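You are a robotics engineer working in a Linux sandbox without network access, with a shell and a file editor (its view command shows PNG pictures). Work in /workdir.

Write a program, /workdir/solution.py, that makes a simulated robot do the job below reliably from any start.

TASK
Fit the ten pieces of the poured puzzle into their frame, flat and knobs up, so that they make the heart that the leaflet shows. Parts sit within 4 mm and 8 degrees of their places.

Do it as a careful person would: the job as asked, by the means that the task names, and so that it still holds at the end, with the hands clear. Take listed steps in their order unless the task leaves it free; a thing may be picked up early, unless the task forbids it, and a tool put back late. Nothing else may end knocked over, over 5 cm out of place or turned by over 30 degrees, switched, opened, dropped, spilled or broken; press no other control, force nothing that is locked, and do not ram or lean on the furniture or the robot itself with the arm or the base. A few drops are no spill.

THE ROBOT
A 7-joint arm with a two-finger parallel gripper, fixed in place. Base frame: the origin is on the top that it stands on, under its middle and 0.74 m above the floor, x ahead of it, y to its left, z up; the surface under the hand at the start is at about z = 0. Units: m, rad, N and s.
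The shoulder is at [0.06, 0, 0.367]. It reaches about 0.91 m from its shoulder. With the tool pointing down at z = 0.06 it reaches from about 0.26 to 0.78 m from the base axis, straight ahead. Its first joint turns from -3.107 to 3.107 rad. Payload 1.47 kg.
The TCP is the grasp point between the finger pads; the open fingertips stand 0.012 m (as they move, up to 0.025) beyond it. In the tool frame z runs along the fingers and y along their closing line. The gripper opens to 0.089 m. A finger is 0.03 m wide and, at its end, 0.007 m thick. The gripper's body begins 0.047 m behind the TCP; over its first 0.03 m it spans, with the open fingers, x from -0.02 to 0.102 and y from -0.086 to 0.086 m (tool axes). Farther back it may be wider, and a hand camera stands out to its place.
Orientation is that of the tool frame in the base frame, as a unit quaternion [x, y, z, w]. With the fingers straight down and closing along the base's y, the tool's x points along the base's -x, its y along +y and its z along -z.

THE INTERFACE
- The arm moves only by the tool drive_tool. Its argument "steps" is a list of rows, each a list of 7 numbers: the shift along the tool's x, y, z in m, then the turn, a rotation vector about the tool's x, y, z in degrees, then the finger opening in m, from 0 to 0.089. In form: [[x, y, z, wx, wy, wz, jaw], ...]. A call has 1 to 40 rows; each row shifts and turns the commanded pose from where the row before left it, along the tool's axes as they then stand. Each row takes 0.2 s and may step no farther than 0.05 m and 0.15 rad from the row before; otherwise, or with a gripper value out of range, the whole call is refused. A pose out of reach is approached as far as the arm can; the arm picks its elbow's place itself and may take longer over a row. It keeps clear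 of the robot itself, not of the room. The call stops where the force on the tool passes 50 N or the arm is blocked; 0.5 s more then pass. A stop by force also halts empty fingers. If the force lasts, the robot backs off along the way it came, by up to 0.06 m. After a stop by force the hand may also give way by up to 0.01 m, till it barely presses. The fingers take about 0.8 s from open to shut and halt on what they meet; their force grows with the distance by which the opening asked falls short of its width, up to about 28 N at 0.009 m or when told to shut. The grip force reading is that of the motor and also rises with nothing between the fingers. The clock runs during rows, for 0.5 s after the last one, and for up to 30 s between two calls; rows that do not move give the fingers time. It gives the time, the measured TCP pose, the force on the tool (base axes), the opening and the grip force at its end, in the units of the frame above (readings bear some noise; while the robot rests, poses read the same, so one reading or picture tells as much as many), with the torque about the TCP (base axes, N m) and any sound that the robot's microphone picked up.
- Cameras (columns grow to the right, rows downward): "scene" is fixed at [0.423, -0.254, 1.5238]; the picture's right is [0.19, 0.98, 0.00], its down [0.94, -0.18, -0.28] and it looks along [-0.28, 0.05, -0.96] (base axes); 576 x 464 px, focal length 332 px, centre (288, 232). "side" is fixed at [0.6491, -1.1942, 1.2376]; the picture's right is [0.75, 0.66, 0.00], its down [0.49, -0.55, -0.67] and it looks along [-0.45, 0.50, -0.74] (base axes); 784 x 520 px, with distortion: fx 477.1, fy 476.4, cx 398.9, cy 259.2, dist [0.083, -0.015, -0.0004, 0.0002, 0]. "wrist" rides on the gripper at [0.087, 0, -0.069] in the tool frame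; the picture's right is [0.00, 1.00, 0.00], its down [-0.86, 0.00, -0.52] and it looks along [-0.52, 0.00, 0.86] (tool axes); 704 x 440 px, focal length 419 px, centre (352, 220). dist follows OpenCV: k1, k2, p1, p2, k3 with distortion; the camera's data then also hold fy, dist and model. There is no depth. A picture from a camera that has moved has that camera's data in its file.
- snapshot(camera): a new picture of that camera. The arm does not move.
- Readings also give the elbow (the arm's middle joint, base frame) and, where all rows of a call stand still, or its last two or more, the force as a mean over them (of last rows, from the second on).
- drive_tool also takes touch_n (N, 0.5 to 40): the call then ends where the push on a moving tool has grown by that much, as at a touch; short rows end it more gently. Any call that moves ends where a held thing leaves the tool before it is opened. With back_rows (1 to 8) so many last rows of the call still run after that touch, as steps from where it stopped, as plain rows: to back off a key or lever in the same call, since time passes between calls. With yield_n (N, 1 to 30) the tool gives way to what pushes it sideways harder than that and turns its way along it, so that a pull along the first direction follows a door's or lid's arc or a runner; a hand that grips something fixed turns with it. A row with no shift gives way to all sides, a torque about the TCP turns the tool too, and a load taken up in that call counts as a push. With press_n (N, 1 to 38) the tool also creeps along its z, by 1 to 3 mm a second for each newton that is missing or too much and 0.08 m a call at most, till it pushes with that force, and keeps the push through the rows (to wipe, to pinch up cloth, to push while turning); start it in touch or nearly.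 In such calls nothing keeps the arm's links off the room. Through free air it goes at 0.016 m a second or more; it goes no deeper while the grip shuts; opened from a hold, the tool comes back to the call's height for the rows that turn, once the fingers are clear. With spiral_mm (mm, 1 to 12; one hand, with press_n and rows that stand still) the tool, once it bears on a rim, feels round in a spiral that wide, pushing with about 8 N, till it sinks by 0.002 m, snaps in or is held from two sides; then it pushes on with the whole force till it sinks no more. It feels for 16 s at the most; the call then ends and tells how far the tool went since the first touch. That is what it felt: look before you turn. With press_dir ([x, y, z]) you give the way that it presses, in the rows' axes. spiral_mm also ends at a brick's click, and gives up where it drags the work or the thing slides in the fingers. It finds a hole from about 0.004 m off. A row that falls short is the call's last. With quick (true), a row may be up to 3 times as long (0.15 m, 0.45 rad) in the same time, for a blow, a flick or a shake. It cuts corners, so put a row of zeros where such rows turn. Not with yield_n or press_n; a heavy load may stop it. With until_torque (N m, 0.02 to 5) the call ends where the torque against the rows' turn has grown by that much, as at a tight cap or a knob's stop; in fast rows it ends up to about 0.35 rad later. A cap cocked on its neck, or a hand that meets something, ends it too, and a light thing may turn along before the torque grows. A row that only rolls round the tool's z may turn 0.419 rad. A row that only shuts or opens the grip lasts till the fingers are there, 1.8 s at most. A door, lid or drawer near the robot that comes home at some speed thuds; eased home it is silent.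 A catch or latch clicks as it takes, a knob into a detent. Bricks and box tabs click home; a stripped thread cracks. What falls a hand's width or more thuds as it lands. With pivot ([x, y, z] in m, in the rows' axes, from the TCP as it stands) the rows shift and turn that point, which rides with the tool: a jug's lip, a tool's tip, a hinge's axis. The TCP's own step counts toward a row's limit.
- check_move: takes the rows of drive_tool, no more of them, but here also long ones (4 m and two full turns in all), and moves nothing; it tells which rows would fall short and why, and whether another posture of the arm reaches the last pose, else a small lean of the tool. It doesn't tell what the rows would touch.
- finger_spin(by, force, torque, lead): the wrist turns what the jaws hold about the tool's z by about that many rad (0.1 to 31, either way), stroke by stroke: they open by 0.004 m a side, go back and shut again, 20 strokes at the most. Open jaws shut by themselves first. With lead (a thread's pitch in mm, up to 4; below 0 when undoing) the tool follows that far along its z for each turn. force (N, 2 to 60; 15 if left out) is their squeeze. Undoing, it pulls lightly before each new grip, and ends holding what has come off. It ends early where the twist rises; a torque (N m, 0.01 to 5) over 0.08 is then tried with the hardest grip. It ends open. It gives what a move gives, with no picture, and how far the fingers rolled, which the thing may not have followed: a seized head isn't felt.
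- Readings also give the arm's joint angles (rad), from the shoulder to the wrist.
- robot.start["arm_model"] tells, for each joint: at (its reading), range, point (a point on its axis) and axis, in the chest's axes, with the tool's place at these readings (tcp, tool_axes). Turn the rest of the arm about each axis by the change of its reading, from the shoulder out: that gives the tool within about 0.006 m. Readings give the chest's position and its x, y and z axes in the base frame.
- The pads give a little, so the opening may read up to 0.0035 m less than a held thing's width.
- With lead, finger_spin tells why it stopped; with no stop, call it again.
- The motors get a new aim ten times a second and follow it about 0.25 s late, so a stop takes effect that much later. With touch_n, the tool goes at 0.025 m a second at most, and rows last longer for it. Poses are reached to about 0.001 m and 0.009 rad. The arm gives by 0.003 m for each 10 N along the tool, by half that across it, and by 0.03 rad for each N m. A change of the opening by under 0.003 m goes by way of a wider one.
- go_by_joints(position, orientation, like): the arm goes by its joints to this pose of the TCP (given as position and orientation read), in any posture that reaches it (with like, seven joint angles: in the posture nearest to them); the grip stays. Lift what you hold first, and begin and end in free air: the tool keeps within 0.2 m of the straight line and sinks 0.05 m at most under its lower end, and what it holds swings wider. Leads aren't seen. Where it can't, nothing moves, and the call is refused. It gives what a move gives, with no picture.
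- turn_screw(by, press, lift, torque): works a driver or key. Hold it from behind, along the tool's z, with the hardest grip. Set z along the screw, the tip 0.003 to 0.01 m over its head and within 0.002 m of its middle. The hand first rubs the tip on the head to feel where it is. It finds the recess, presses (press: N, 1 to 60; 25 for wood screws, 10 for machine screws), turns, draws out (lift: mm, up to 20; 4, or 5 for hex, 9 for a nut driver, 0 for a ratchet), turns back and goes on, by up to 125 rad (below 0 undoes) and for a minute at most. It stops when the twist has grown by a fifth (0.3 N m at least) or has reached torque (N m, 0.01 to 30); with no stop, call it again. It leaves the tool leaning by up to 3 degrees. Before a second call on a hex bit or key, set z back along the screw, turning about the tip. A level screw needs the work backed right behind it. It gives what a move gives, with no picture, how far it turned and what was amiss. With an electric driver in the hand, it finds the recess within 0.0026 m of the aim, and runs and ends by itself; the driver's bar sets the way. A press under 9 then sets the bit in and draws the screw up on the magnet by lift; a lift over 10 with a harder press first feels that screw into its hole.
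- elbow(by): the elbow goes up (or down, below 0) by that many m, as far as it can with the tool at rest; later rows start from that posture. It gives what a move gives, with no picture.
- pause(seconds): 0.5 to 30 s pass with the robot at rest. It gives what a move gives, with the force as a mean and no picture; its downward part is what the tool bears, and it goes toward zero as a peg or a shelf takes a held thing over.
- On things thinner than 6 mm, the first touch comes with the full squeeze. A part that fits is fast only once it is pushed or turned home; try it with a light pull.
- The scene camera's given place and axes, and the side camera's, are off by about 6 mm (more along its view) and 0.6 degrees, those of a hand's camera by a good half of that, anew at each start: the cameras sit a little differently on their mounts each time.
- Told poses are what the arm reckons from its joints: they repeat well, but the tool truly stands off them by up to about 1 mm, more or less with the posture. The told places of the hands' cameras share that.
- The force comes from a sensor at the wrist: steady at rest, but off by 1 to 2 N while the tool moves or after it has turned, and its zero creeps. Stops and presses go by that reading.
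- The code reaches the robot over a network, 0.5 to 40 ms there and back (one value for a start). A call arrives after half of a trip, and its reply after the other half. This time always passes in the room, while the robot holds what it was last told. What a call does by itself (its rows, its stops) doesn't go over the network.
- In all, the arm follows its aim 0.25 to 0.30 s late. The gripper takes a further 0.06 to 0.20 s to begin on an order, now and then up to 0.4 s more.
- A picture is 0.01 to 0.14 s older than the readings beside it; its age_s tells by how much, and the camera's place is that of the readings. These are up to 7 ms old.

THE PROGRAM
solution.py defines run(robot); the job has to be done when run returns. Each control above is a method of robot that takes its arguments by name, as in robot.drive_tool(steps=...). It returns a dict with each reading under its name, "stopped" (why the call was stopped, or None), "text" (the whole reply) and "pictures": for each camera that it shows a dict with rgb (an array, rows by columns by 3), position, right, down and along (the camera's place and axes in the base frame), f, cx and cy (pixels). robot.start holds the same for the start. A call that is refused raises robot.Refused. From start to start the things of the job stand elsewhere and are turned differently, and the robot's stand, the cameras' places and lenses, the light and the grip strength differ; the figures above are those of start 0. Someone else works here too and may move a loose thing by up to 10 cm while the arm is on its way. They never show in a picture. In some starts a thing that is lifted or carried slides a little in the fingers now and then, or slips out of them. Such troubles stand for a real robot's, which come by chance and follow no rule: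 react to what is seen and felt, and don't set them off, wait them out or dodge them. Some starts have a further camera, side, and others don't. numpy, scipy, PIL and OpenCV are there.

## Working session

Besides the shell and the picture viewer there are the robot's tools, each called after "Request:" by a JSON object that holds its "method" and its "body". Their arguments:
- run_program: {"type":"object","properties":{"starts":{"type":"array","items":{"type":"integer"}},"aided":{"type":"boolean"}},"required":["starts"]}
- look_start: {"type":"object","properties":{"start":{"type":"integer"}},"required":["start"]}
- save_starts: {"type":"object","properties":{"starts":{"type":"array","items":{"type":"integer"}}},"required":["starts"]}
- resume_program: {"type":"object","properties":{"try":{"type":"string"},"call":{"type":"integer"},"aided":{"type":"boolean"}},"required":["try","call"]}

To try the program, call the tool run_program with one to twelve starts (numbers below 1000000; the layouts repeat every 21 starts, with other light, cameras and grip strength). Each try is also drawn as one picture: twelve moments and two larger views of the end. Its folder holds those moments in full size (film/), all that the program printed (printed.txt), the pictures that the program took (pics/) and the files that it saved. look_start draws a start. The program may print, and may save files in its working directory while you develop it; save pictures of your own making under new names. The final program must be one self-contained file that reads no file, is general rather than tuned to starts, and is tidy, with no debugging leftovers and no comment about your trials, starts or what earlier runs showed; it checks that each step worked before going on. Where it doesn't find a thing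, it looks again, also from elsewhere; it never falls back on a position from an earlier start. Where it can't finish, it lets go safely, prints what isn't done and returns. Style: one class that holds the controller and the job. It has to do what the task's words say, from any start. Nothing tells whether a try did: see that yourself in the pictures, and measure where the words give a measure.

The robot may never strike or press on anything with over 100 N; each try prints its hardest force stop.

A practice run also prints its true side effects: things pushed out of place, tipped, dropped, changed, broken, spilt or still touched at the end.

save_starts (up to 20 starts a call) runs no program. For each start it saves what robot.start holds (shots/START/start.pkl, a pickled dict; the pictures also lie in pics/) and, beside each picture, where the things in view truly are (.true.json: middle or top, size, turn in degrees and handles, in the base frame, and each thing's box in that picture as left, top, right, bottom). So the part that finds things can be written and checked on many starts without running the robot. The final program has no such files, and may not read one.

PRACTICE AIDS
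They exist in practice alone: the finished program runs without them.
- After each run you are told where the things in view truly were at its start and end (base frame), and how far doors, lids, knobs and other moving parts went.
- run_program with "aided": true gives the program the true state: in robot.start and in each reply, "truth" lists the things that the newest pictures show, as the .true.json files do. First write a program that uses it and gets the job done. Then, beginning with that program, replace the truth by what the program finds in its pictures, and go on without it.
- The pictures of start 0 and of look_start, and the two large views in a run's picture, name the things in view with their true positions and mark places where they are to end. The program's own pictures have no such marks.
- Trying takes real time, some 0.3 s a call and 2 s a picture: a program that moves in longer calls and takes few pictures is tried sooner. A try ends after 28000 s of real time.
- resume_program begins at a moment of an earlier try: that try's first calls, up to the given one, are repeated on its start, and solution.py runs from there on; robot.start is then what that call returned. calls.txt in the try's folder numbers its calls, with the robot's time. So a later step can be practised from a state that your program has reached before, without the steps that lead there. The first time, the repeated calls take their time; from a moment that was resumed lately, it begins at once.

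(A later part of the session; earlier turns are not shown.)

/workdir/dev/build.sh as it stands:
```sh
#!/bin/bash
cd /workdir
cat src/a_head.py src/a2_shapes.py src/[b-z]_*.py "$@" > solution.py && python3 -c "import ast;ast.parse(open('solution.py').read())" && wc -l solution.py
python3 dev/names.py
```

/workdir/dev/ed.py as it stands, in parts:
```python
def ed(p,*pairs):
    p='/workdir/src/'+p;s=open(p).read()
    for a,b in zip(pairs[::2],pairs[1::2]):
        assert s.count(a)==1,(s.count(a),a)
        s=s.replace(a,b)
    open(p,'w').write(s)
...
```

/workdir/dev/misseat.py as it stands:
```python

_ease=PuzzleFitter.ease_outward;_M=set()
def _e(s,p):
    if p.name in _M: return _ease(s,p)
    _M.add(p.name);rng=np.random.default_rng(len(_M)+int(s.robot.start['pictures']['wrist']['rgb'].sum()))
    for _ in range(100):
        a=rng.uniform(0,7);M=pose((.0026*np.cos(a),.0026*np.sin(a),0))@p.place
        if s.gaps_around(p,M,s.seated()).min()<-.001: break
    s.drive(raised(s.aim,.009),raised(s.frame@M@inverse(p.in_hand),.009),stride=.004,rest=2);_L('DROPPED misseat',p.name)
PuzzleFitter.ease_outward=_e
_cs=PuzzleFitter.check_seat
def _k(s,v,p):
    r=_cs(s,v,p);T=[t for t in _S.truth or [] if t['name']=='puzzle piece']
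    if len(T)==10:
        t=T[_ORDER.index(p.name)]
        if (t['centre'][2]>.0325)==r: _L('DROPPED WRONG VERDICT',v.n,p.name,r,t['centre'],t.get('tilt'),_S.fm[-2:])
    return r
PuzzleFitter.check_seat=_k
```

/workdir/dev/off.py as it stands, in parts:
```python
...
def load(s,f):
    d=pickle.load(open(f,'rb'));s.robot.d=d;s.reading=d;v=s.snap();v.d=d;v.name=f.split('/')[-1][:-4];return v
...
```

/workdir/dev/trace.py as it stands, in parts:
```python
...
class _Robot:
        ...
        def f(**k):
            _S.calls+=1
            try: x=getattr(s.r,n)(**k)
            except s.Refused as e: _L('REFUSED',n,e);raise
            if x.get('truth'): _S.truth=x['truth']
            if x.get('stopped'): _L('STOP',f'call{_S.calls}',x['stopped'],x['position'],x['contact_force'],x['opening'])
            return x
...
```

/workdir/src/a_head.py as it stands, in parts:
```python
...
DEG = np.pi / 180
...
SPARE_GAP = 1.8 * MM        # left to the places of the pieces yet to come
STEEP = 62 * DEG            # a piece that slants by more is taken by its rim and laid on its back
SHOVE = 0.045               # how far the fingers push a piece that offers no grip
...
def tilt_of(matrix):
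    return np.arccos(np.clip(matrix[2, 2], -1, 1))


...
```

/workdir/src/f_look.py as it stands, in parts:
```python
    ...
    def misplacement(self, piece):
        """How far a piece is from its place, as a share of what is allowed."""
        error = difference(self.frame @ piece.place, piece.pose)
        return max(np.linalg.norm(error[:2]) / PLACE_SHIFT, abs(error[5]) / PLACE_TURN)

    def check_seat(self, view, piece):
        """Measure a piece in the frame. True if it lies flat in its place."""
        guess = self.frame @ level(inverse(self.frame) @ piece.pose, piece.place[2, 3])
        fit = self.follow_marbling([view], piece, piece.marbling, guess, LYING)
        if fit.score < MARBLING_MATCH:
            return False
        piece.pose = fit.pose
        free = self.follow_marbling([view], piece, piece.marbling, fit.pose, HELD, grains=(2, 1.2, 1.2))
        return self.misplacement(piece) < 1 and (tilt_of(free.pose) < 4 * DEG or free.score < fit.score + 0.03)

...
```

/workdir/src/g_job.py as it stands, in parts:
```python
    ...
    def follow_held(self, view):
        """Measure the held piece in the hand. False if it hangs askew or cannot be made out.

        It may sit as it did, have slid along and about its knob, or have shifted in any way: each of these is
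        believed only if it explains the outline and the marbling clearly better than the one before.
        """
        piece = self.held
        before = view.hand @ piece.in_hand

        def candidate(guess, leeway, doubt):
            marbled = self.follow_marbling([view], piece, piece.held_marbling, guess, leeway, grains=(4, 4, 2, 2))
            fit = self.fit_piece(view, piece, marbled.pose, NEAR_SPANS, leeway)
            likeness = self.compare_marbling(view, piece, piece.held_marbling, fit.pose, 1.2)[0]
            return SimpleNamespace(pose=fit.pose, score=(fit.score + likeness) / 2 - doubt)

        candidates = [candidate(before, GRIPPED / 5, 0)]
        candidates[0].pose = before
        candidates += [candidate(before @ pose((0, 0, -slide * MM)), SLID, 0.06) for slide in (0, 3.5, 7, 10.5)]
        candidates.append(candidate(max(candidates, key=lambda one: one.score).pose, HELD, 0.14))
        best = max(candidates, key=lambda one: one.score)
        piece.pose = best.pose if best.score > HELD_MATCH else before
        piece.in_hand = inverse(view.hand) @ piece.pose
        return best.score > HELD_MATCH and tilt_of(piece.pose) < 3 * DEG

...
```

```bash
cd /workdir && for r in 3 9 14; do echo == $r; grep -c check_seat runs/022_start$r/log.txt; grep "WRONG" runs/022_start$r/log.txt | sed 's/DROPPED WRONG VERDICT//' | cut -c1-150; done
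```

```text
== 3
146
   118 left middle True [0.389, -0.026, 0.038] 10 ['0.90/t0.3', '0.92/t9.9']
   154 right outer lobe True [0.471, -0.074, 0.036] 9 ['0.90/t0.0', '0.91/t8.5']
   161 right outer lobe True [0.471, -0.074, 0.036] 9 ['0.90/t0.0', '0.90/t8.9']
   170 right outer lobe True [0.471, -0.073, 0.036] 9 ['0.90/t0.0', '0.91/t8.7']
   175 right outer lobe True [0.471, -0.073, 0.036] 9 ['0.89/t0.0', '0.90/t8.7']
   181 right outer lobe True [0.471, -0.073, 0.036] 9 ['0.90/t0.1', '0.91/t8.2']
   190 right outer lobe True [0.471, -0.073, 0.036] 9 ['0.90/t0.0', '0.91/t8.8']
   195 right outer lobe True [0.471, -0.073, 0.036] 9 ['0.89/t0.1', '0.90/t8.5']
== 9
128
   138 right outer lobe True [0.469, 0.402, 0.036] 10 ['0.89/t0.2', '0.90/t5.9']
   143 right outer lobe True [0.469, 0.402, 0.036] 10 ['0.90/t0.2', '0.91/t6.3']
   147 right outer lobe True [0.469, 0.402, 0.036] 10 ['0.89/t0.2', '0.90/t6.4']
   152 right outer lobe True [0.469, 0.402, 0.036] 10 ['0.88/t0.1', '0.88/t7.0']
   161 right outer lobe True [0.469, 0.402, 0.036] 10 ['0.89/t0.2', '0.90/t6.0']
   166 right outer lobe True [0.469, 0.402, 0.036] 10 ['0.89/t0.2', '0.90/t5.9']
== 14
130
   88 left flank True [0.402, -0.01, 0.035] 8 ['0.56/t0.1', '0.65/t4.0']
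   185 right outer lobe True [0.524, -0.053, 0.037] 11 ['0.88/t0.1', '0.90/t9.7']
   191 right outer lobe True [0.524, -0.053, 0.037] 11 ['0.88/t0.1', '0.90/t9.7']
   200 right outer lobe True [0.524, -0.053, 0.037] 11 ['0.88/t0.1', '0.90/t10.4']
   205 right outer lobe True [0.524, -0.053, 0.037] 11 ['0.87/t0.1', '0.89/t9.8']
   211 right outer lobe True [0.524, -0.053, 0.037] 11 ['0.89/t0.1', '0.91/t10.3']
```

```bash
cd /workdir && cat > dev/seatstat.py <<'EOF'
import re,glob,sys,pickle,numpy as np
R=[]
for d in sorted(sum((glob.glob(f'/workdir/runs/{r}_*') for r in sys.argv[1:]),[])):
    T={}
    for l in open(d+'/log.txt'):
        m=re.search(r"check_seat #(\d+) <p(\d)> -> (\w+) \[(.*?)\] \['(.*)/t(.*)', '(.*)/t(.*)'\]",l)
        if not m: continue
        n,p=int(m[1]),int(m[2])
        if n not in T:
            t=pickle.load(open(f'{d}/v{n:03d}.pkl','rb'))['truth'];T[n]=[x for x in t or [] if x['name']=='puzzle piece']
        z=T[n][p]['centre'][2] if len(T[n])==10 else -1
        if float(m[7])<.5 and m[3]=='False': continue
        R.append((d.split('/')[-1],n,p,m[3],float(m[5]),float(m[7]),float(m[8]),z))
for name,f in(('flat',lambda z:z==.032),('up',lambda z:z>.0325),('unknown',lambda z:z<0)):
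    t=np.array([r[6] for r in R if f(r[7])]);print(name,len(t),np.histogram(t,[0,1,2,3,4,5,6,8,99])[0])
for r in R:
    if r[7]==.032 and r[6]>3.5 or r[7]>.0325 and r[6]<6.5: print(r)
EOF
python3 dev/seatstat.py 022 020 015 2>&1 | tail -60
```

```text
flat 833 [453 319  57   4   0   0   0   0]
up 73 [ 0  0  0  0  2  3 24 44]
unknown 0 [0 0 0 0 0 0 0 0]
('022_start14', 67, 6, 'False', 0.79, 0.84, 4.6, 0.037)
('022_start14', 88, 4, 'True', 0.56, 0.65, 4.0, 0.035)
('022_start14', 92, 4, 'False', 0.54, 0.65, 5.0, 0.035)
('022_start14', 93, 4, 'False', 0.67, 0.72, 6.4, 0.035)
('022_start14', 193, 1, 'False', 0.72, 0.77, 6.4, 0.035)
('022_start9', 138, 9, 'True', 0.89, 0.9, 5.9, 0.036)
('022_start9', 143, 9, 'True', 0.9, 0.91, 6.3, 0.036)
('022_start9', 147, 9, 'True', 0.89, 0.9, 6.4, 0.036)
('022_start9', 161, 9, 'True', 0.89, 0.9, 6.0, 0.036)
('022_start9', 166, 9, 'True', 0.89, 0.9, 5.9, 0.036)
```

```bash
cd /workdir && cat > /tmp/e.py <<'EOF'
exec(open('/workdir/dev/ed.py').read())
ed('f_look.py',
"return self.misplacement(piece) < 1 and (tilt_of(free.pose) < 4 * DEG or free.score < fit.score + 0.03)",
"return self.misplacement(piece) < 1 and tilt_of(free.pose) < FLAT")
ed('g_job.py',"tilt_of(piece.pose) < 3 * DEG","tilt_of(piece.pose) < FLAT")
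ed('a_head.py',"STEEP = 62 * DEG ","FLAT = 3 * DEG              # a piece that slants by less counts as flat\nSTEEP = 62 * DEG ")
EOF
python3 /tmp/e.py; dev/build.sh dev/trace.py dev/misseat.py; grep -h "check_seat" runs/015_start105/log.txt | head -3
```

```text
1650 solution.py
UNDEFINED _before run
    check_seat #30 <p3> -> True [-0.65 -0.68 -0.04 -0.65  0.5  -3.58]
  check_seat #31 <p3> -> True [-0.87 -0.8  -0.1   0.39  0.04 -4.26]
    check_seat #39 <p6> -> True [-0.64 -0.52  0.05  0.04 -0.87 -9.46]
```

Request:
{"method": "run_program", "body": {"starts": [3,9,14,1], "aided": true}}

```text
start 3: the program ran to its end; ended at 1192 s after 664 calls; force stops 0; side effects: none; picture: runs/023_start3/film.png
truly, at the start (base frame, m): puzzle frame middle [0.393, -0.053, 0.013], turned -48.0 degrees; puzzle piece middle [0.458, -0.243, 0.012], turned 138.0 degrees; puzzle piece middle [0.602, -0.156, 0.012], turned -60.0 degrees; puzzle piece middle [0.219, -0.136, 0.012], turned -133.0 degrees; puzzle piece middle [0.276, 0.063, 0.012], turned 137.0 degrees; puzzle piece middle [0.24, 0.136, 0.012], turned -134.0 degrees; puzzle piece middle [0.278, 0.253, 0.012], turned 12.0 degrees; puzzle piece middle [0.415, -0.38, 0.012], turned -29.0 degrees; puzzle piece middle [0.319, -0.346, 0.012], turned 16.0 degrees; puzzle piece middle [0.204, 0.006, 0.012], turned 19.0 degrees; puzzle piece middle [0.626, -0.297, 0.012], turned -85.0 degrees; puzzle leaflet middle [0.578, 0.1, 0.133], turned -45.0 degrees
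truly, at the end (base frame, m): puzzle frame middle [0.393, -0.053, 0.013], turned -48.0 degrees; puzzle piece middle [0.373, 0.017, 0.032], turned -46.0 degrees; puzzle piece middle [0.409, 0.007, 0.032], turned -46.0 degrees; puzzle piece middle [0.388, -0.028, 0.032], turned -47.0 degrees; puzzle piece middle [0.337, -0.073, 0.032], turned -48.0 degrees; puzzle piece middle [0.351, -0.025, 0.032], turned -48.0 degrees; puzzle piece middle [0.41, -0.066, 0.032], turned -47.0 degrees; puzzle piece middle [0.369, -0.109, 0.032], turned -48.0 degrees; puzzle piece middle [0.446, -0.037, 0.032], turned -48.0 degrees; puzzle piece middle [0.429, -0.104, 0.032], turned -47.0 degrees; puzzle piece middle [0.471, -0.071, 0.032], turned -49.0 degrees; puzzle leaflet middle [0.578, 0.1, 0.133], turned -45.0 degrees
All ten pieces lie in their places.
clock 1192.4 calls 664 pics 212 cpu 241 tries [1, 3, 3, 4, 3, 4, 1, 3, 4, 1]

start 9: the program ran to its end; ended at 1147 s after 616 calls; force stops 0; side effects: none; picture: runs/023_start9/film.png
truly, at the start (base frame, m): puzzle frame middle [0.408, 0.35, 0.013], turned 6.0 degrees; puzzle piece middle [0.689, 0.122, 0.012], turned -138.0 degrees; puzzle piece middle [0.474, 0.146, 0.012], turned 152.0 degrees; puzzle piece middle [0.352, 0.158, 0.012], turned -153.0 degrees; puzzle piece middle [0.077, 0.434, 0.012], turned -157.0 degrees; puzzle piece middle [0.215, 0.248, 0.012], turned -33.0 degrees; puzzle piece middle [0.119, 0.334, 0.012], turned -151.0 degrees; puzzle piece middle [0.595, 0.398, 0.012], turned -171.0 degrees; puzzle piece middle [0.749, 0.403, 0.012], turned -86.0 degrees; puzzle piece middle [0.001, 0.324, 0.012], turned -57.0 degrees; puzzle piece middle [0.633, 0.236, 0.012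], turned -24.0 degrees; puzzle leaflet middle [0.481, 0.597, 0.133], turned -1.0 degrees
truly, at the end (base frame, m): puzzle frame middle [0.408, 0.35, 0.013], turned 6.0 degrees; puzzle piece middle [0.34, 0.376, 0.032], turned 6.0 degrees; puzzle piece middle [0.37, 0.399, 0.032], turned 6.0 degrees; puzzle piece middle [0.385, 0.362, 0.032], turned 7.0 degrees; puzzle piece middle [0.39, 0.295, 0.032], turned 6.0 degrees; puzzle piece middle [0.36, 0.334, 0.032], turned 6.0 degrees; puzzle piece middle [0.428, 0.355, 0.032], turned 6.0 degrees; puzzle piece middle [0.439, 0.297, 0.032], turned 6.0 degrees; puzzle piece middle [0.426, 0.402, 0.032], turned 6.0 degrees; puzzle piece middle [0.471, 0.351, 0.032], turned 7.0 degrees; puzzle piece middle [0.468, 0.403, 0.032], turned 6.0 degrees
All ten pieces lie in their places.
clock 1147.1 calls 616 pics 183 cpu 209 tries [1, 1, 3, 1, 1, 3, 3, 3, 4, 4]

start 14: the program ran to its end; ended at 1136 s after 617 calls; force stops 0; side effects: none; picture: runs/023_start14/film.png
truly, at the start (base frame, m): puzzle frame middle [0.444, -0.037, 0.013], turned -47.0 degrees; puzzle piece middle [0.766, -0.204, 0.012], turned 149.0 degrees; puzzle piece middle [0.673, -0.231, 0.012], turned 150.0 degrees; puzzle piece middle [0.324, -0.176, 0.012], turned -143.0 degrees; puzzle piece middle [0.386, 0.144, 0.012], turned 118.0 degrees; puzzle piece middle [0.31, 0.078, 0.012], turned -69.0 degrees; puzzle piece middle [0.219, 0.237, 0.012], turned 91.0 degrees; puzzle piece middle [0.598, -0.136, 0.012], turned -76.0 degrees; puzzle piece middle [0.399, -0.301, 0.012], turned 142.0 degrees; puzzle piece middle [0.185, -0.06, 0.012], turned -1.0 degrees; puzzle piece middle [0.588, -0.373, 0.012],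 turned 115.0 degrees; puzzle leaflet middle [0.628, 0.134, 0.133], turned -45.0 degrees
truly, at the end (base frame, m): puzzle frame middle [0.444, -0.037, 0.013], turned -47.0 degrees; puzzle piece middle [0.423, 0.033, 0.032], turned -45.0 degrees; puzzle piece middle [0.461, 0.024, 0.032], turned -46.0 degrees; puzzle piece middle [0.441, -0.012, 0.032], turned -44.0 degrees; puzzle piece middle [0.389, -0.057, 0.032], turned -47.0 degrees; puzzle piece middle [0.403, -0.009, 0.032], turned -44.0 degrees; puzzle piece middle [0.463, -0.049, 0.032], turned -44.0 degrees; puzzle piece middle [0.422, -0.093, 0.032], turned -46.0 degrees; puzzle piece middle [0.498, -0.02, 0.032], turned -46.0 degrees; puzzle piece middle [0.483, -0.086, 0.032], turned -45.0 degrees; puzzle piece middle [0.523, -0.053, 0.032], turned -46.0 degrees; puzzle leaflet middle [0.628, 0.134, 0.133], turned -45.0 degrees
All ten pieces lie in their places.
clock 1135.8 calls 617 pics 194 cpu 200 tries [5, 3, 1, 2, 1, 3, 2, 1, 3, 3]

start 1: the program ran to its end; ended at 1246 s after 699 calls; force stops 0; side effects: none; picture: runs/023_start1/film.png
truly, at the start (base frame, m): puzzle frame middle [0.308, -0.099, 0.013], turned -78.0 degrees; puzzle piece middle [0.237, -0.291, 0.012], turned -161.0 degrees; puzzle piece middle [0.416, -0.458, 0.012], turned -3.0 degrees; puzzle piece middle [0.486, 0.205, 0.012], turned -97.0 degrees; puzzle piece middle [0.301, 0.216, 0.012], turned -40.0 degrees; puzzle piece middle [0.409, 0.098, 0.012], turned 17.0 degrees; puzzle piece middle [0.3, 0.113, 0.012], turned -101.0 degrees; puzzle piece middle [0.083, -0.276, 0.012], turned -63.0 degrees; puzzle piece middle [0.41, -0.332, 0.012], turned -38.0 degrees; puzzle piece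 middle [0.187, 0.186, 0.012], turned -45.0 degrees; puzzle piece middle [0.226, -0.409, 0.012], turned -28.0 degrees; puzzle leaflet middle [0.594, -0.102, 0.133], turned -91.0 degrees
truly, at the end (base frame, m): puzzle frame middle [0.308, -0.099, 0.013], turned -78.0 degrees; puzzle piece middle [0.327, -0.029, 0.032], turned -78.0 degrees; puzzle piece middle [0.353, -0.057, 0.032], turned -78.0 degrees; puzzle piece middle [0.32, -0.076, 0.032], turned -80.0 degrees; puzzle piece middle [0.25, -0.088, 0.032], turned -78.0 degrees; puzzle piece middle [0.287, -0.053, 0.032], turned -80.0 degrees; puzzle piece middle [0.317, -0.12, 0.032], turned -79.0 degrees; puzzle piece middle [0.259, -0.136, 0.032], turned -78.0 degrees; puzzle piece middle [0.363, -0.115, 0.032], turned -79.0 degrees; puzzle piece middle [0.314, -0.162, 0.032], turned -79.0 degrees; puzzle piece middle [0.366, -0.156, 0.032], turned -80.0 degrees; puzzle leaflet middle [0.594, -0.102, 0.133], turned -91.0 degrees
All ten pieces lie in their places.
clock 1245.6 calls 699 pics 210 cpu 223 tries [3, 3, 1, 4, 3, 1, 3, 3, 3, 3]
```

```bash
cd /workdir && grep -h "WRONG" runs/023_*/log.txt | cut -c1-150; python3 dev/seatstat.py 023 | tail; cat dev/sum.py; python3 dev/sum.py 023 -s | cut -c1-220; cat runs/023_start1/printed.txt
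```

```text
  DROPPED WRONG VERDICT 91 right flank False [0.483, -0.086, 0.032] 0 ['0.91/t0.1', '0.91/t3.5']
  DROPPED WRONG VERDICT 98 right flank False [0.483, -0.086, 0.032] 0 ['0.91/t0.1', '0.91/t3.0']
  DROPPED WRONG VERDICT 116 right flank False [0.483, -0.086, 0.032] 0 ['0.91/t0.1', '0.91/t3.4']
  DROPPED WRONG VERDICT 122 right flank False [0.483, -0.086, 0.032] 0 ['0.91/t0.1', '0.91/t3.6']
  DROPPED WRONG VERDICT 127 right flank False [0.483, -0.086, 0.032] 0 ['0.90/t0.1', '0.90/t3.2']
  DROPPED WRONG VERDICT 133 right flank False [0.483, -0.086, 0.032] 0 ['0.90/t0.2', '0.90/t3.2']
  DROPPED WRONG VERDICT 141 right flank False [0.483, -0.086, 0.032] 0 ['0.90/t0.2', '0.91/t3.7']
  DROPPED WRONG VERDICT 150 right flank False [0.483, -0.086, 0.032] 0 ['0.91/t0.1', '0.91/t3.2']
  DROPPED WRONG VERDICT 159 right flank False [0.483, -0.086, 0.032] 0 ['0.91/t0.2', '0.91/t3.5']
  DROPPED WRONG VERDICT 165 right flank False [0.483, -0.086, 0.032] 0 ['0.91/t0.1', '0.91/t3.3']
  DROPPED WRONG VERDICT 174 right outer lobe False [0.523, -0.053, 0.032] 0 ['0.84/t0.0', '0.84/t4.0']
  DROPPED WRONG VERDICT 183 right flank False [0.483, -0.086, 0.032] 0 ['0.91/t0.2', '0.91/t3.2']
  DROPPED WRONG VERDICT 192 right flank False [0.483, -0.086, 0.032] 0 ['0.90/t0.0', '0.90/t3.2']
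  DROPPED WRONG VERDICT 174 right outer lobe False [0.47, -0.07, 0.032] 0 ['0.90/t0.1', '0.90/t3.2']
flat 535 [253 224  43  14   1   0   0   0]
up 71 [ 0  0  0  0  0  3 20 48]
unknown 0 [0 0 0 0 0 0 0 0]
('023_start1', 49, 6, 'False', 0.83, 0.87, 5.1, 0.037)
('023_start14', 62, 6, 'False', 0.79, 0.83, 5.2, 0.037)
('023_start14', 122, 8, 'False', 0.91, 0.91, 3.6, 0.032)
('023_start14', 141, 8, 'False', 0.9, 0.91, 3.7, 0.032)
('023_start14', 174, 9, 'False', 0.84, 0.84, 4.0, 0.032)
('023_start3', 37, 6, 'False', 0.83, 0.87, 5.2, 0.037)
('023_start3', 162, 9, 'False', 0.85, 0.88, 6.2, 0.036)
exec(open('/workdir/dev/off.py').read())
import re
for r in sorted(glob.glob(f'/workdir/runs/{sys.argv[1]}*/log.txt')):
    r=r.split('/')[-2];L=open(f'/workdir/runs/{r}/log.txt').read();s=state(r);N=len(glob.glob(f'/workdir/runs/{r}/v*.pkl'));v=view(s,N-1)
    x=''
    if v.truth and len(truth(v,'puzzle piece'))==10:
        E=np.array([difference(tframe(v)@p.place,tpiece(v.truth,p)) for p in s.pieces]);x=f'true max {np.linalg.norm(E[:,:2],axis=1).max()*1e3:.1f}mm z{abs(E[:,2]).max()*1e3:.1f} {abs(E[:,5]).max()/DEG:.0f}deg'
    print('==',r,x,'lower',*[f'{float(a)*1e3:.1f}' for a in re.findall(r'lower .*-> (\S+)',L)])
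    for l in L.split('\n'):
        if re.search(r'left the tool|DROPPED|SHORT|REFUSED|NO ROUTE|^ *locate ->|-> False|find_frame.*None|STOP(?!.*as much as)',l) and not re.match(r' *(advance|insert) ->',l) or ('-s' in sys.argv and 'SLID' in l): print('  ',re.sub(' +',' ',l)[:190])
== 023_start1 true max 2.9mm z0.0 2deg lower -0.3 0.1 0.7 -0.4 -0.9 -0.1 -1.0 0.0 -0.5 0.5 0.3 0.6 1.0 0.3 0.2 -1.4 -0.2 1.5 -0.5 0.2 0.9 0.7 -0.0 -0.1 0.5 7.3 -0.6
    DROPPED misseat left tip
    check_seat #29 <p3> -> False [ -0.73 -2.33 1.87 -3.26 2.52 -12.56] ['0.84/t0.3', '0.93/t6.6']
    check_seat #30 <p3> -> False [ 1.06 -2.72 0.14 -1.97 2.4 30.27] ['0.87/t0.2', '0.93/t8.1']
    check_seat #31 <p3> -> False [ -0.92 -1.27 1.85 0.24 3.43 -35.54] ['0.91/t0.2', '0.95/t6.8']
    locate -> None (256.5 -94.1 31.6 y-78.9 t7.4) true [0.25, -0.088, 0.037] t7
    DROPPED misseat right tip
    check_seat #48 <p6> -> False [ 0.53 -4.21 0.67 -5.14 -0.07 13.68] ['0.81/t0.3', '0.89/t7.0']
    check_seat #49 <p6> -> False [ 2.61 -3.8 1.29 -1.44 -1.88 30.88] ['0.83/t0.1', '0.87/t5.1']
    check_seat #50 <p6> -> False [-0.46 -1.65 -0.71 -0.99 -1.82 15.55] ['0.87/t0.1', '0.92/t7.9']
    locate -> None (265.1 -128.2 31.6 y-77.3 t7.8) true [0.259, -0.136, 0.037] t8
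    DROPPED misseat left flank
    STOP call233 stopped in row 15: the arm was blocked (arm near the robot's body); the commanded pose is now the measured one [0.2147, 0.1771, 0.0873] [-0.5, 0.1, -0.2] 0.0275
    pick -> False 
   locate -> None (187.5 191.0 8.0 y-45.4 t0.0) true [0.187, 0.186, 0.012] t0
    DROPPED misseat right flank
    check_seat #79 <p8> -> False [ 1.08 -2.36 1.55 -2.83 -0.89 -26.95] ['0.85/t0.2', '0.90/t8.4']
    check_seat #80 <p8> -> False [ 2.57 -1.9 1.91 -2.28 -4.34 -15.64] ['0.77/t0.2', '0.86/t6.9']
    check_seat #81 <p8> -> False [ 0.52 0.27 -0.98 -1.06 -1.53 -0.25] ['0.86/t0.0', '0.89/t6.8']
    locate -> None (317.4 -158.6 32.0 y-78.5 t9.2) true [0.314, -0.162, 0.037] t8
    DROPPED misseat right middle
    check_seat #100 <p5> -> False [ 1.23 -1.13 0.56 -1.46 -1.43 -62.33] ['0.76/t0.1', '0.87/t12.0']
    check_seat #101 <p5> -> False [ 3.67 -0.18 1. -1.02 -2.31 -50.2 ] ['0.73/t0.1', '0.83/t11.2']
    check_seat #102 <p5> -> False [ 0.65 1.47 -0.32 -0.2 -2.61 -22.8 ] ['0.66/t0.1', '0.80/t11.4']
    locate -> None (317.3 -119.0 32.2 y-80.0 t12.1) true [0.317, -0.12, 0.037] t12
    DROPPED misseat left middle
    DROPPED misseat left outer lobe
    check_seat #130 <p0> -> False [ -1.76 -2.14 -0.47 -3.34 -1.69 -30.56] ['0.77/t0.2', '0.90/t9.8']
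    check_seat #131 <p0> -> False [ 0.95 -1.53 2.31 -1.03 -1.3 29.57] ['0.93/t0.0', '0.95/t9.7']
    check_seat #132 <p0> -> False [ -3.26 1.86 -1.06 -2.75 -1.4 -69.43] ['0.59/t0.1', '0.85/t8.6']
    locate -> None (324.5 -27.2 32.4 y-76.2 t11.2) true [0.326, -0.03, 0.037] t10
    follow_held #138 -> True [ -0.08 -0.06 0.05 0.08 0.06 -12.39] SLID
    DROPPED misseat right outer lobe
    check_seat #150 <p9> -> False [ -0.32 1.68 0.21 0.33 -0.18 -34.53] ['0.92/t0.2', '0.94/t8.3']
    check_seat #151 <p9> -> False [ 2.51 2.46 0.16 0.91 -2.57 -79.49] ['0.80/t0.1', '0.89/t7.9']
    check_seat #152 <p9> -> False [-0.49 3.35 0.8 1.8 0.32 -3.12] ['0.86/t0.2', '0.92/t8.7']
    locate -> None (365.2 -152.7 31.6 y-80.3 t9.6) true [0.368, -0.153, 0.036] t9
    DROPPED misseat left inner lobe
    check_seat #172 <p1> -> False [-0.4 -3.39 -1.55 -1.71 -1.39 18.88] ['0.74/t0.1', '0.83/t10.4']
    check_seat #173 <p1> -> False [ 2.78 -1.5 1.55 -0.92 -1.23 30.84] ['0.76/t0.1', '0.82/t12.1']
    check_seat #174 <p1> -> False [ 2.78 -1.5 1.55 -0.92 -1.23 30.84] ['0.82/t12.1', '0.40/t0.1']
    locate -> None (355.6 -59.1 33.0 y-76.9 t13.0) true [0.353, -0.059, 0.037] t12
    DROPPED misseat right inner lobe
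    check_seat #192 <p7> -> False [ 0.2 -1.5 1.31 -1.44 1.72 31.69] ['0.83/t0.2', '0.88/t12.3']
    check_seat #193 <p7> -> False [ 4.24 -1.18 -0.59 0.1 2.34 25.02] ['0.61/t0.2', '0.84/t11.0']
    check_seat #194 <p7> -> False [ 0.62 0.01 1.33 0.86 3.05 -53.11] ['0.69/t0.3', '0.87/t11.1']
    locate -> None (361.6 -113.8 31.8 y-77.7 t12.1) true [0.362, -0.114, 0.036] t12
    follow_held #200 -> True [-0.09 -0.01 0.31 -0.24 -0.49 5.51] SLID
== 023_start14 true max 1.5mm z0.0 3deg lower 0.7 -0.8 -0.1 0.6 -0.9 -0.0 -0.8 -0.7 -1.7 -0.4 -0.4 0.3 -0.1 -0.3 0.4 0.6 -1.1 0.3 -0.5 -0.9 -0.3 -0.8
    STOP call78 stopped in row 26: the held thing left the tool; the commanded pose is now the measured one [0.406, 0.0111, 0.0939] [-0.1, -0.5, -0.3] 0.0
   locate -> None (410.1 6.4 29.4 y5.4 t9.0) true [0.404, 0.0, 0.035] t9
    follow_held #34 -> True [ -0.06 0.03 -0.12 0.19 -0.25 108.7 ] SLID
    DROPPED misseat left tip
    check_seat #41 <p3> -> False [-1.81 -1.49 1.72 -2.32 2.52 10.45] ['0.83/t0.2', '0.90/t6.8']
    check_seat #42 <p3> -> False [-0.28 -2.27 0.63 -2.36 2.13 60.4 ] ['0.82/t0.2', '0.90/t7.4']
    check_seat #43 <p3> -> False [-1.93 -0.39 1.16 0.11 3.38 -0.9 ] ['0.89/t0.1', '0.94/t7.9']
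    locate -> None (397.8 -58.0 31.0 y-45.8 t7.1) true [0.389, -0.057, 0.037] t7
    follow_held #49 -> True [ 0.15 -0.16 0.14 -0.16 0.1 11.47] SLID
    DROPPED misseat right tip
    check_seat #61 <p6> -> False [ 0.03 -3.77 0.38 -4.51 -0.82 4.91] ['0.81/t0.2', '0.89/t8.1']
    check_seat #62 <p6> -> False [ 2.27 -3.68 0.99 -2.31 -0.53 26.19] ['0.79/t0.1', '0.83/t5.2']
    check_seat #63 <p6> -> False [-0.5 -1.09 -1.01 -1.02 -1.49 4.65] ['0.86/t0.1', '0.90/t7.6']
    locate -> None (423.2 -83.8 31.0 y-46.1 t6.3) true [0.421, -0.094, 0.037] t8
    follow_held #73 -> True [ 0.01 0.02 -0.4 -0.13 -0. 26.06] SLID
    DROPPED misseat left flank
    follow_held #88 -> True [ 0.01 0.05 -3.15 -0.09 0.33 29.69] SLID
    follow_held #89 -> True [ 0.01 0.13 -6.23 -0.36 0.85 10.16] SLID
    DROPPED misseat right flank
    check_seat #91 <p8> -> False [-0.16 0.43 -0.17 0.23 0.58 24.29] ['0.91/t0.1', '0.91/t3.5']
    DROPPED WRONG VERDICT 91 right flank False [0.483, -0.086, 0.032] 0 ['0.91/t0.1', '0.91/t3.5']
    DROPPED misseat right middle
    check_seat #98 <p8> -> False [ 0.11 0.38 -0.27 0.47 0.48 22.87] ['0.91/t0.1', '0.91/t3.0']
    DROPPED WRONG VERDICT 98 right flank False [0.483, -0.086, 0.032] 0 ['0.91/t0.1', '0.91/t3.0']
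    DROPPED misseat left middle
    check_seat #105 <p2> -> False [-2.53 1.61 -1.01 0.6 -3.22 9.95] ['0.76/t0.2', '0.89/t10.7']
    check_seat #106 <p2> -> False [ 1.3 2.05 1.6 -1.81 -3.54 18.36] ['0.86/t0.2', '0.92/t11.6']
    check_seat #107 <p2> -> False [-2.1 5.79 -0.01 -0.38 -2.31 27.28] ['0.67/t0.1', '0.85/t10.0']
    locate -> None (447.4 -12.6 32.8 y-45.5 t12.0) true [0.443, -0.009, 0.036] t12
    park -> False 
   locate -> None (332.2 117.0 8.0 y18.3 t0.0) true [0.327, 0.115, 0.012] t0
    check_seat #116 <p8> -> False [ 0.1 0.38 -0.26 0.34 0.54 22.79] ['0.91/t0.1', '0.91/t3.4']
    DROPPED WRONG VERDICT 116 right flank False [0.483, -0.086, 0.032] 0 ['0.91/t0.1', '0.91/t3.4']
    check_seat #122 <p8> -> False [ 0.12 0.36 -0.24 0.33 0.62 22.13] ['0.91/t0.1', '0.91/t3.6']
    DROPPED WRONG VERDICT 122 right flank False [0.483, -0.086, 0.032] 0 ['0.91/t0.1', '0.91/t3.6']
    check_seat #127 <p8> -> False [ 0.11 0.34 -0.22 0.2 0.53 22.63] ['0.90/t0.1', '0.90/t3.2']
    DROPPED WRONG VERDICT 127 right flank False [0.483, -0.086, 0.032] 0 ['0.90/t0.1', '0.90/t3.2']
    follow_held #131 -> True [-0.05 -0. -0.38 -0.05 -0.34 48.16] SLID
    DROPPED misseat left outer lobe
    check_seat #133 <p8> -> False [ 0.11 0.35 -0.32 0.45 0.51 22.21] ['0.90/t0.2', '0.90/t3.2']
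    DROPPED WRONG VERDICT 133 right flank False [0.483, -0.086, 0.032] 0 ['0.90/t0.2', '0.90/t3.2']
    DROPPED misseat right outer lobe
    check_seat #141 <p8> -> False [ 0.08 0.28 -0.28 0.35 0.6 20.33] ['0.90/t0.2', '0.91/t3.7']
    DROPPED WRONG VERDICT 141 right flank False [0.483, -0.086, 0.032] 0 ['0.90/t0.2', '0.91/t3.7']
    DROPPED misseat left inner lobe
    check_seat #150 <p8> -> False [ 0.08 0.22 -0.3 0.38 0.5 20.24] ['0.91/t0.1', '0.91/t3.2']
    DROPPED WRONG VERDICT 150 right flank False [0.483, -0.086, 0.032] 0 ['0.91/t0.1', '0.91/t3.2']
    check_seat #150 <p1> -> False [ -1.83 2.55 0.25 2.1 0.46 -12.69] ['0.64/t0.2', '0.79/t11.5']
    check_seat #151 <p1> -> False [ 1.56 2.01 0.03 0.74 -0.49 -45.43] ['0.79/t0.1', '0.83/t11.0']
    check_seat #152 <p1> -> False [-1.51 5. 0.28 2.38 2.09 5.77] ['0.66/t0.2', '0.77/t9.4']
    locate -> None (466.7 25.5 32.5 y-48.8 t11.9) true [0.463, 0.024, 0.036] t12
    check_seat #159 <p8> -> False [ 0.09 0.3 -0.26 0.32 0.53 20.4 ] ['0.91/t0.2', '0.91/t3.5']
    DROPPED WRONG VERDICT 159 right flank False [0.483, -0.086, 0.032] 0 ['0.91/t0.2', '0.91/t3.5']
    check_seat #165 <p8> -> False [ 0.07 0.27 -0.21 0.27 0.52 21.11] ['0.91/t0.1', '0.91/t3.3']
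    DROPPED WRONG VERDICT 165 right flank False [0.483, -0.086, 0.032] 0 ['0.91/t0.1', '0.91/t3.3']
    follow_held #169 -> True [-0.01 0.01 0.08 -0.16 0.12 34.27] SLID
    DROPPED misseat right inner lobe
    check_seat #174 <p9> -> False [-0.58 0.24 -0.39 -0.03 -0.27 12.22] ['0.84/t0.0', '0.84/t4.0']
    DROPPED WRONG VERDICT 174 right outer lobe False [0.523, -0.053, 0.032] 0 ['0.84/t0.0', '0.84/t4.0']
    check_seat #174 <p7> -> False [ 0.79 0.61 -1.61 -0.22 -2.15 46.86] ['0.80/t0.1', '0.84/t9.8']
    check_seat #175 <p7> -> False [ 2.56 0.72 1.6 -0.89 -1.89 36.97] ['0.76/t0.1', '0.83/t7.5']
    check_seat #176 <p7> -> False [ 0.9 3.53 0.21 0.97 -2.72 120.59] ['0.62/t0.2', '0.77/t11.0']
    locate -> None (500.2 -20.8 30.9 y-44.1 t10.5) true [0.5, -0.02, 0.037] t12
    check_seat #183 <p8> -> False [ 0.04 0.23 -0.2 0.31 0.51 20.98] ['0.91/t0.2', '0.91/t3.2']
    DROPPED WRONG VERDICT 183 right flank False [0.483, -0.086, 0.032] 0 ['0.91/t0.2', '0.91/t3.2']
    check_seat #192 <p8> -> False [ 0.15 0.08 -0.37 0.38 0.5 20.48] ['0.90/t0.0', '0.90/t3.2']
    DROPPED WRONG VERDICT 192 right flank False [0.483, -0.086, 0.032] 0 ['0.90/t0.0', '0.90/t3.2']
== 023_start3 true max 2.3mm z0.0 2deg lower 0.2 -0.5 -1.3 -1.0 -0.7 0.3 -0.3 -1.4 -0.6 -0.5 -0.1 -0.3 -0.5 0.0 -1.4 0.5 -0.2 -0.6 1.6 0.5 -0.6 0.5 1.3 -0.6 1.1 0.1 0.3
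    DROPPED misseat left tip
    DROPPED misseat right tip
    check_seat #36 <p6> -> False [ 1.21 -4.37 0.46 -4.71 -0.8 51.54] ['0.82/t0.4', '0.92/t8.2']
    check_seat #37 <p6> -> False [ 3.52 -4.61 1.04 -2.46 -0.32 68.48] ['0.83/t0.2', '0.87/t5.2']
    check_seat #38 <p6> -> False [ 0.84 -1.6 -0.95 -1.07 -1.15 45.47] ['0.89/t0.2', '0.91/t8.0']
    locate -> None (369.9 -101.1 31.6 y-45.0 t10.1) true [0.369, -0.111, 0.037] t8
    follow_held #44 -> True [ -0.79 1.48 -1.49 29.01 6.78 -16.93] SLID
    DROPPED misseat left flank
    check_seat #56 <p4> -> False [ -1.3 -2.87 -0.92 -2.14 -3.22 -52.43] ['0.51/t0.3', '0.63/t7.3']
    check_seat #57 <p4> -> False [ 1.31 -2.46 1.8 -2.58 -1.61 6.56] ['0.61/t0.2', '0.68/t6.8']
    check_seat #58 <p4> -> False [ 1.31 -2.46 1.8 -2.58 -1.61 6.56] ['0.68/t6.8', '0.38/t0.4']
    locate -> None (352.1 -26.2 31.7 y-47.3 t8.2) true [0.352, -0.025, 0.036] t9
    follow_held #77 -> True [ 0.01 0.09 -0.14 -0.1 0.27 15.62] SLID
    DROPPED misseat right flank
    check_seat #81 <p8> -> False [ 0.84 -2.46 1.09 -2.05 -0.18 4.32] ['0.93/t0.1', '0.96/t7.6']
    check_seat #82 <p8> -> False [ 2.92 -2.8 1.46 -2.01 -3.25 3.76] ['0.88/t0.2', '0.93/t6.7']
    check_seat #83 <p8> -> False [ 1.07 0.67 -0.79 -1.72 -1.54 25. ] ['0.89/t0.2', '0.94/t8.8']
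    locate -> None (430.2 -100.3 32.1 y-47.2 t8.7) true [0.43, -0.105, 0.037] t8
    DROPPED misseat right middle
    check_seat #102 <p5> -> False [ 1.06 -0.89 -0.13 -0.73 -2.28 -43.05] ['0.72/t0.1', '0.83/t13.4']
    check_seat #103 <p5> -> False [ 3.53 -0.44 0.9 -1.01 -2.41 -41.37] ['0.77/t0.2', '0.87/t12.1']
    check_seat #104 <p5> -> False [ 1.76 1.89 -0.42 0.4 -3.12 15.34] ['0.66/t0.2', '0.81/t12.8']
    locate -> None (410.5 -66.2 32.4 y-48.3 t12.3) true [0.412, -0.066, 0.037] t13
    DROPPED misseat left middle
    check_seat #129 <p2> -> False [ -1.03 -2.4 -0.92 0.66 -3.26 -24.75] ['0.76/t0.1', '0.91/t10.9']
    check_seat #130 <p2> -> False [ 2.77 -2.3 1.43 -1.94 -3.69 -19.43] ['0.85/t0.3', '0.94/t11.8']
    check_seat #131 <p2> -> False [-0.36 1.67 -0.09 -0.36 -2.76 -8.34] ['0.69/t0.2', '0.89/t10.6']
    locate -> None (393.6 -33.0 33.2 y-48.5 t12.2) true [0.39, -0.029, 0.036] t12
    DROPPED misseat left outer lobe
    follow_held #157 -> True [ 0.01 -0.02 0.28 0.14 0.05 -99.24] SLID
    follow_held #158 -> True [ 0.06 -0. 0.02 0.18 0.13 -13.99] SLID
    DROPPED misseat right outer lobe
    check_seat #160 <p9> -> False [ 2.49 -2.29 0.07 -0.03 -0.69 34.08] ['0.89/t0.0', '0.90/t8.7']
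    check_seat #161 <p9> -> False [ 4.67 -1.88 1.03 0.19 -2.75 21.31] ['0.80/t0.1', '0.89/t7.2']
    check_seat #162 <p9> -> False [ 3.32 0.63 -0.04 0.26 -0.59 69.91] ['0.85/t0.0', '0.88/t6.2']
    locate -> None (468.0 -76.2 32.1 y-45.9 t8.7) true [0.471, -0.075, 0.036] t9
    check_seat #174 <p9> -> False [-1.39 1.04 0.07 0.16 0.01 -5.4 ] ['0.90/t0.1', '0.90/t3.2']
    DROPPED WRONG VERDICT 174 right outer lobe False [0.47, -0.07, 0.032] 0 ['0.90/t0.1', '0.90/t3.2']
    follow_held #180 -> False [ 0.36 -0.18 0.74 -63.63 -6.87 11.18] SLID
    hover -> False 
    follow_held #187 -> True [ 0.05 -0.01 0.01 -0.22 0.31 -5.8 ] SLID
    follow_held #188 -> False [ 0.71 0.03 1.04 -90.38 -16.22 8.46] SLID
    hover -> False 
    follow_held #189 -> False [-1.72 0.84 -8.85 57.8 30.28 82.54] SLID
    follow_held #195 -> False [ 0.27 -0.12 0.37 -60.65 -3.17 9.79] SLID
    hover -> False 
    DROPPED misseat left inner lobe
    DROPPED misseat right inner lobe
== 023_start9 true max 2.2mm z0.0 1deg lower 1.2 -0.1 -0.5 0.0 -0.7 -0.5 1.6 -0.2 -0.6 -0.1 0.2 -0.9 1.4 0.0 0.2 0.0 0.2 1.4 0.0 0.4 7.5 -0.5 0.2
    DROPPED misseat left tip
    DROPPED misseat right tip
    follow_held #40 -> True [ 0.06 -0.02 -0.42 -0.03 0.9 -61.41] SLID
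    DROPPED misseat left flank
    check_seat #42 <p4> -> False [ -0.62 -2.63 -0.7 -3.01 -3.65 -75.92] ['0.59/t0.2', '0.76/t7.7']
    check_seat #43 <p4> -> False [ 2.07 -1.99 1.9 -2.89 -1.83 -16.77] ['0.71/t0.2', '0.81/t8.5']
    check_seat #44 <p4> -> False [ 2.07 -1.99 1.9 -2.89 -1.83 -16.77] ['0.81/t8.5', '0.47/t0.3']
    locate -> None (363.6 334.9 32.0 y5.7 t8.7) true [0.361, 0.333, 0.036] t9
    DROPPED misseat right flank
    DROPPED misseat right middle
    DROPPED misseat left middle
    check_seat #72 <p2> -> False [ 0.09 0.38 -0.75 0.52 -2.96 -9.9 ] ['0.73/t0.3', '0.91/t11.2']
    check_seat #73 <p2> -> False [ 3.87 0.46 1.65 -1.9 -3.51 -4.53] ['0.87/t0.3', '0.94/t11.6']
    check_seat #74 <p2> -> False [ 0.72 4.34 -0.13 -0.34 -2.8 0.38] ['0.66/t0.2', '0.88/t11.6']
    locate -> None (393.2 366.5 32.0 y6.5 t11.5) true [0.387, 0.364, 0.036] t12
    follow_held #80 -> True [ -0.05 -0.06 0.12 -0.01 -0.53 -93.91] SLID
    follow_held #85 -> True [ 0.06 -0.01 -5.67 0.04 0.15 -36.92] SLID
    DROPPED misseat left outer lobe
    check_seat #95 <p0> -> False [ 0.29 1.65 -1.19 -1.26 -3.17 -62.41] ['0.64/t0.2', '0.88/t11.0']
    check_seat #96 <p0> -> False [ 2.87 1.7 1.41 -0.92 -1.48 -54.91] ['0.93/t0.2', '0.97/t11.2']
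    check_seat #97 <p0> -> False [ 0.28 4.63 -0.64 -1.21 -2.84 8.4 ] ['0.64/t0.2', '0.85/t9.5']
    locate -> None (340.2 378.3 31.2 y4.0 t10.6) true [0.342, 0.379, 0.036] t11
    STOP call334 stopped in row 20: the held thing left the tool; the commanded pose is now the measured one [0.2203, 0.3822, 0.0959] [0.9, -0.3, 0.4] 0.0
    park -> False 
   locate -> None (230.6 382.4 8.0 y71.0 t0.0) true [0.23, 0.384, 0.012] t0
    DROPPED misseat right outer lobe
    check_seat #116 <p9> -> False [ 1.13 -2.53 0.91 -0.25 0.06 -23.03] ['0.89/t0.2', '0.90/t6.7']
    check_seat #117 <p9> -> False [ 3.56 -3.25 0.45 -2.11 1.02 50.71] ['0.75/t0.1', '0.86/t10.3']
    check_seat #118 <p9> -> False [ 1.47 0.46 -0.79 -2.77 -0.89 9.67] ['0.57/t0.1', '0.87/t9.2']
    locate -> None (469.3 398.3 31.7 y5.6 t9.7) true [0.469, 0.401, 0.036] t10
    follow_held #124 -> True [ 0.11 -0.02 1.34 -0.09 -0.01 -4. ] SLID
    follow_held #133 -> True [ 0. 0.01 -4.83 0.01 0.19 3.4 ] SLID
    DROPPED misseat left inner lobe
    check_seat #135 <p1> -> False [ -1.1 -3.74 -1.06 -1.78 -1.06 -32.24] ['0.53/t0.2', '0.79/t10.0']
    check_seat #136 <p1> -> False [ 1.55 -2.75 1.94 -0.85 -1.05 -3.04] ['0.79/t0.2', '0.84/t9.0']
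    check_seat #137 <p1> -> False [ 1.55 -2.75 1.94 -0.85 -1.05 -3.04] ['0.84/t9.0', '0.34/t0.2']
    locate -> None (372.5 401.2 31.2 y6.4 t11.7) true [0.371, 0.398, 0.037] t12
    STOP call489 stopped in row 7: the held thing left the tool; the commanded pose is now the measured one [0.297, 0.4079, 0.0927] [1.3, -0.5, 0.0] 0.0
   locate -> None (229.2 401.0 8.0 y-43.0 t0.0) true [0.226, 0.398, 0.012] t0
    DROPPED misseat right inner lobe
    check_seat #167 <p7> -> False [ -2.46 -0.45 3.01 -0.8 2.92 -17.79] ['0.89/t0.1', '0.95/t12.6']
    check_seat #168 <p7> -> False [ 0.75 -1.08 -0.5 0.38 2.26 -3.64] ['0.68/t0.1', '0.89/t11.0']
    check_seat #169 <p7> -> False [ -1.87 1.29 0.96 0.97 2.9 -106.54] ['0.68/t0.2', '0.90/t12.1']
    locate -> None (425.8 403.7 32.9 y4.6 t12.7) true [0.425, 0.402, 0.036] t12
    follow_held #176 -> True [ -0.93 0.33 -7.66 2.02 -8.91 -15.8 ] SLID
All ten pieces lie in their places.
clock 1245.6 calls 699 pics 210 cpu 223 tries [3, 3, 1, 4, 3, 1, 3, 3, 3, 3]
```

```bash
cd /workdir && awk 'length>120{print FILENAME":"FNR": "$0}' src/*.py
```

```text
src/c_sight.py:18:             corners = product((-FINGER_HALF_WIDTH, FINGER_HALF_WIDTH), (side * half, side * (half + thickness)), (end, -0.04))
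src/c_sight.py:118:                 self.edge_misses(view, pose(wobble) @ frame, fit.edges, view.hand @ CAMERA_MOUNT @ error)[fit.edges.good]
src/d_survey.py:69:         _, _, boxes, middles = cv2.connectedComponentsWithStats(cv2.morphologyEx(teal, cv2.MORPH_CLOSE, np.ones((3, 3))))
src/d_survey.py:89:         fits = [self.fit_frame(view, flat(*middle, yaw + quarter * np.pi / 2), WIDE_SPANS, LOOSE) for quarter in range(4)]
src/e_pieces.py:27:             peaks = [here for before, here, after in zip(overlaps[-1:] + overlaps, overlaps, overlaps[1:] + overlaps[:1])
src/e_pieces.py:58:         """How well the picture shows the marbling on a piece at that pose, and the normal equations for a better pose."""
src/e_pieces.py:81:             scores, squares, pulls = zip(*(self.compare_marbling(view, piece, marbling, placed, grain) for view in views))
src/g_job.py:38:         outlined = self.fit_piece(view, piece, marbled.pose if marbled.score > MARBLING_MATCH else piece.pose, NEAR_SPANS, LYING)
src/g_job.py:63:             untried = [grip for grip in grips(piece) if (placed @ grip)[2, 2] < -0.65 and not self.failures_at(placed @ grip)]
```

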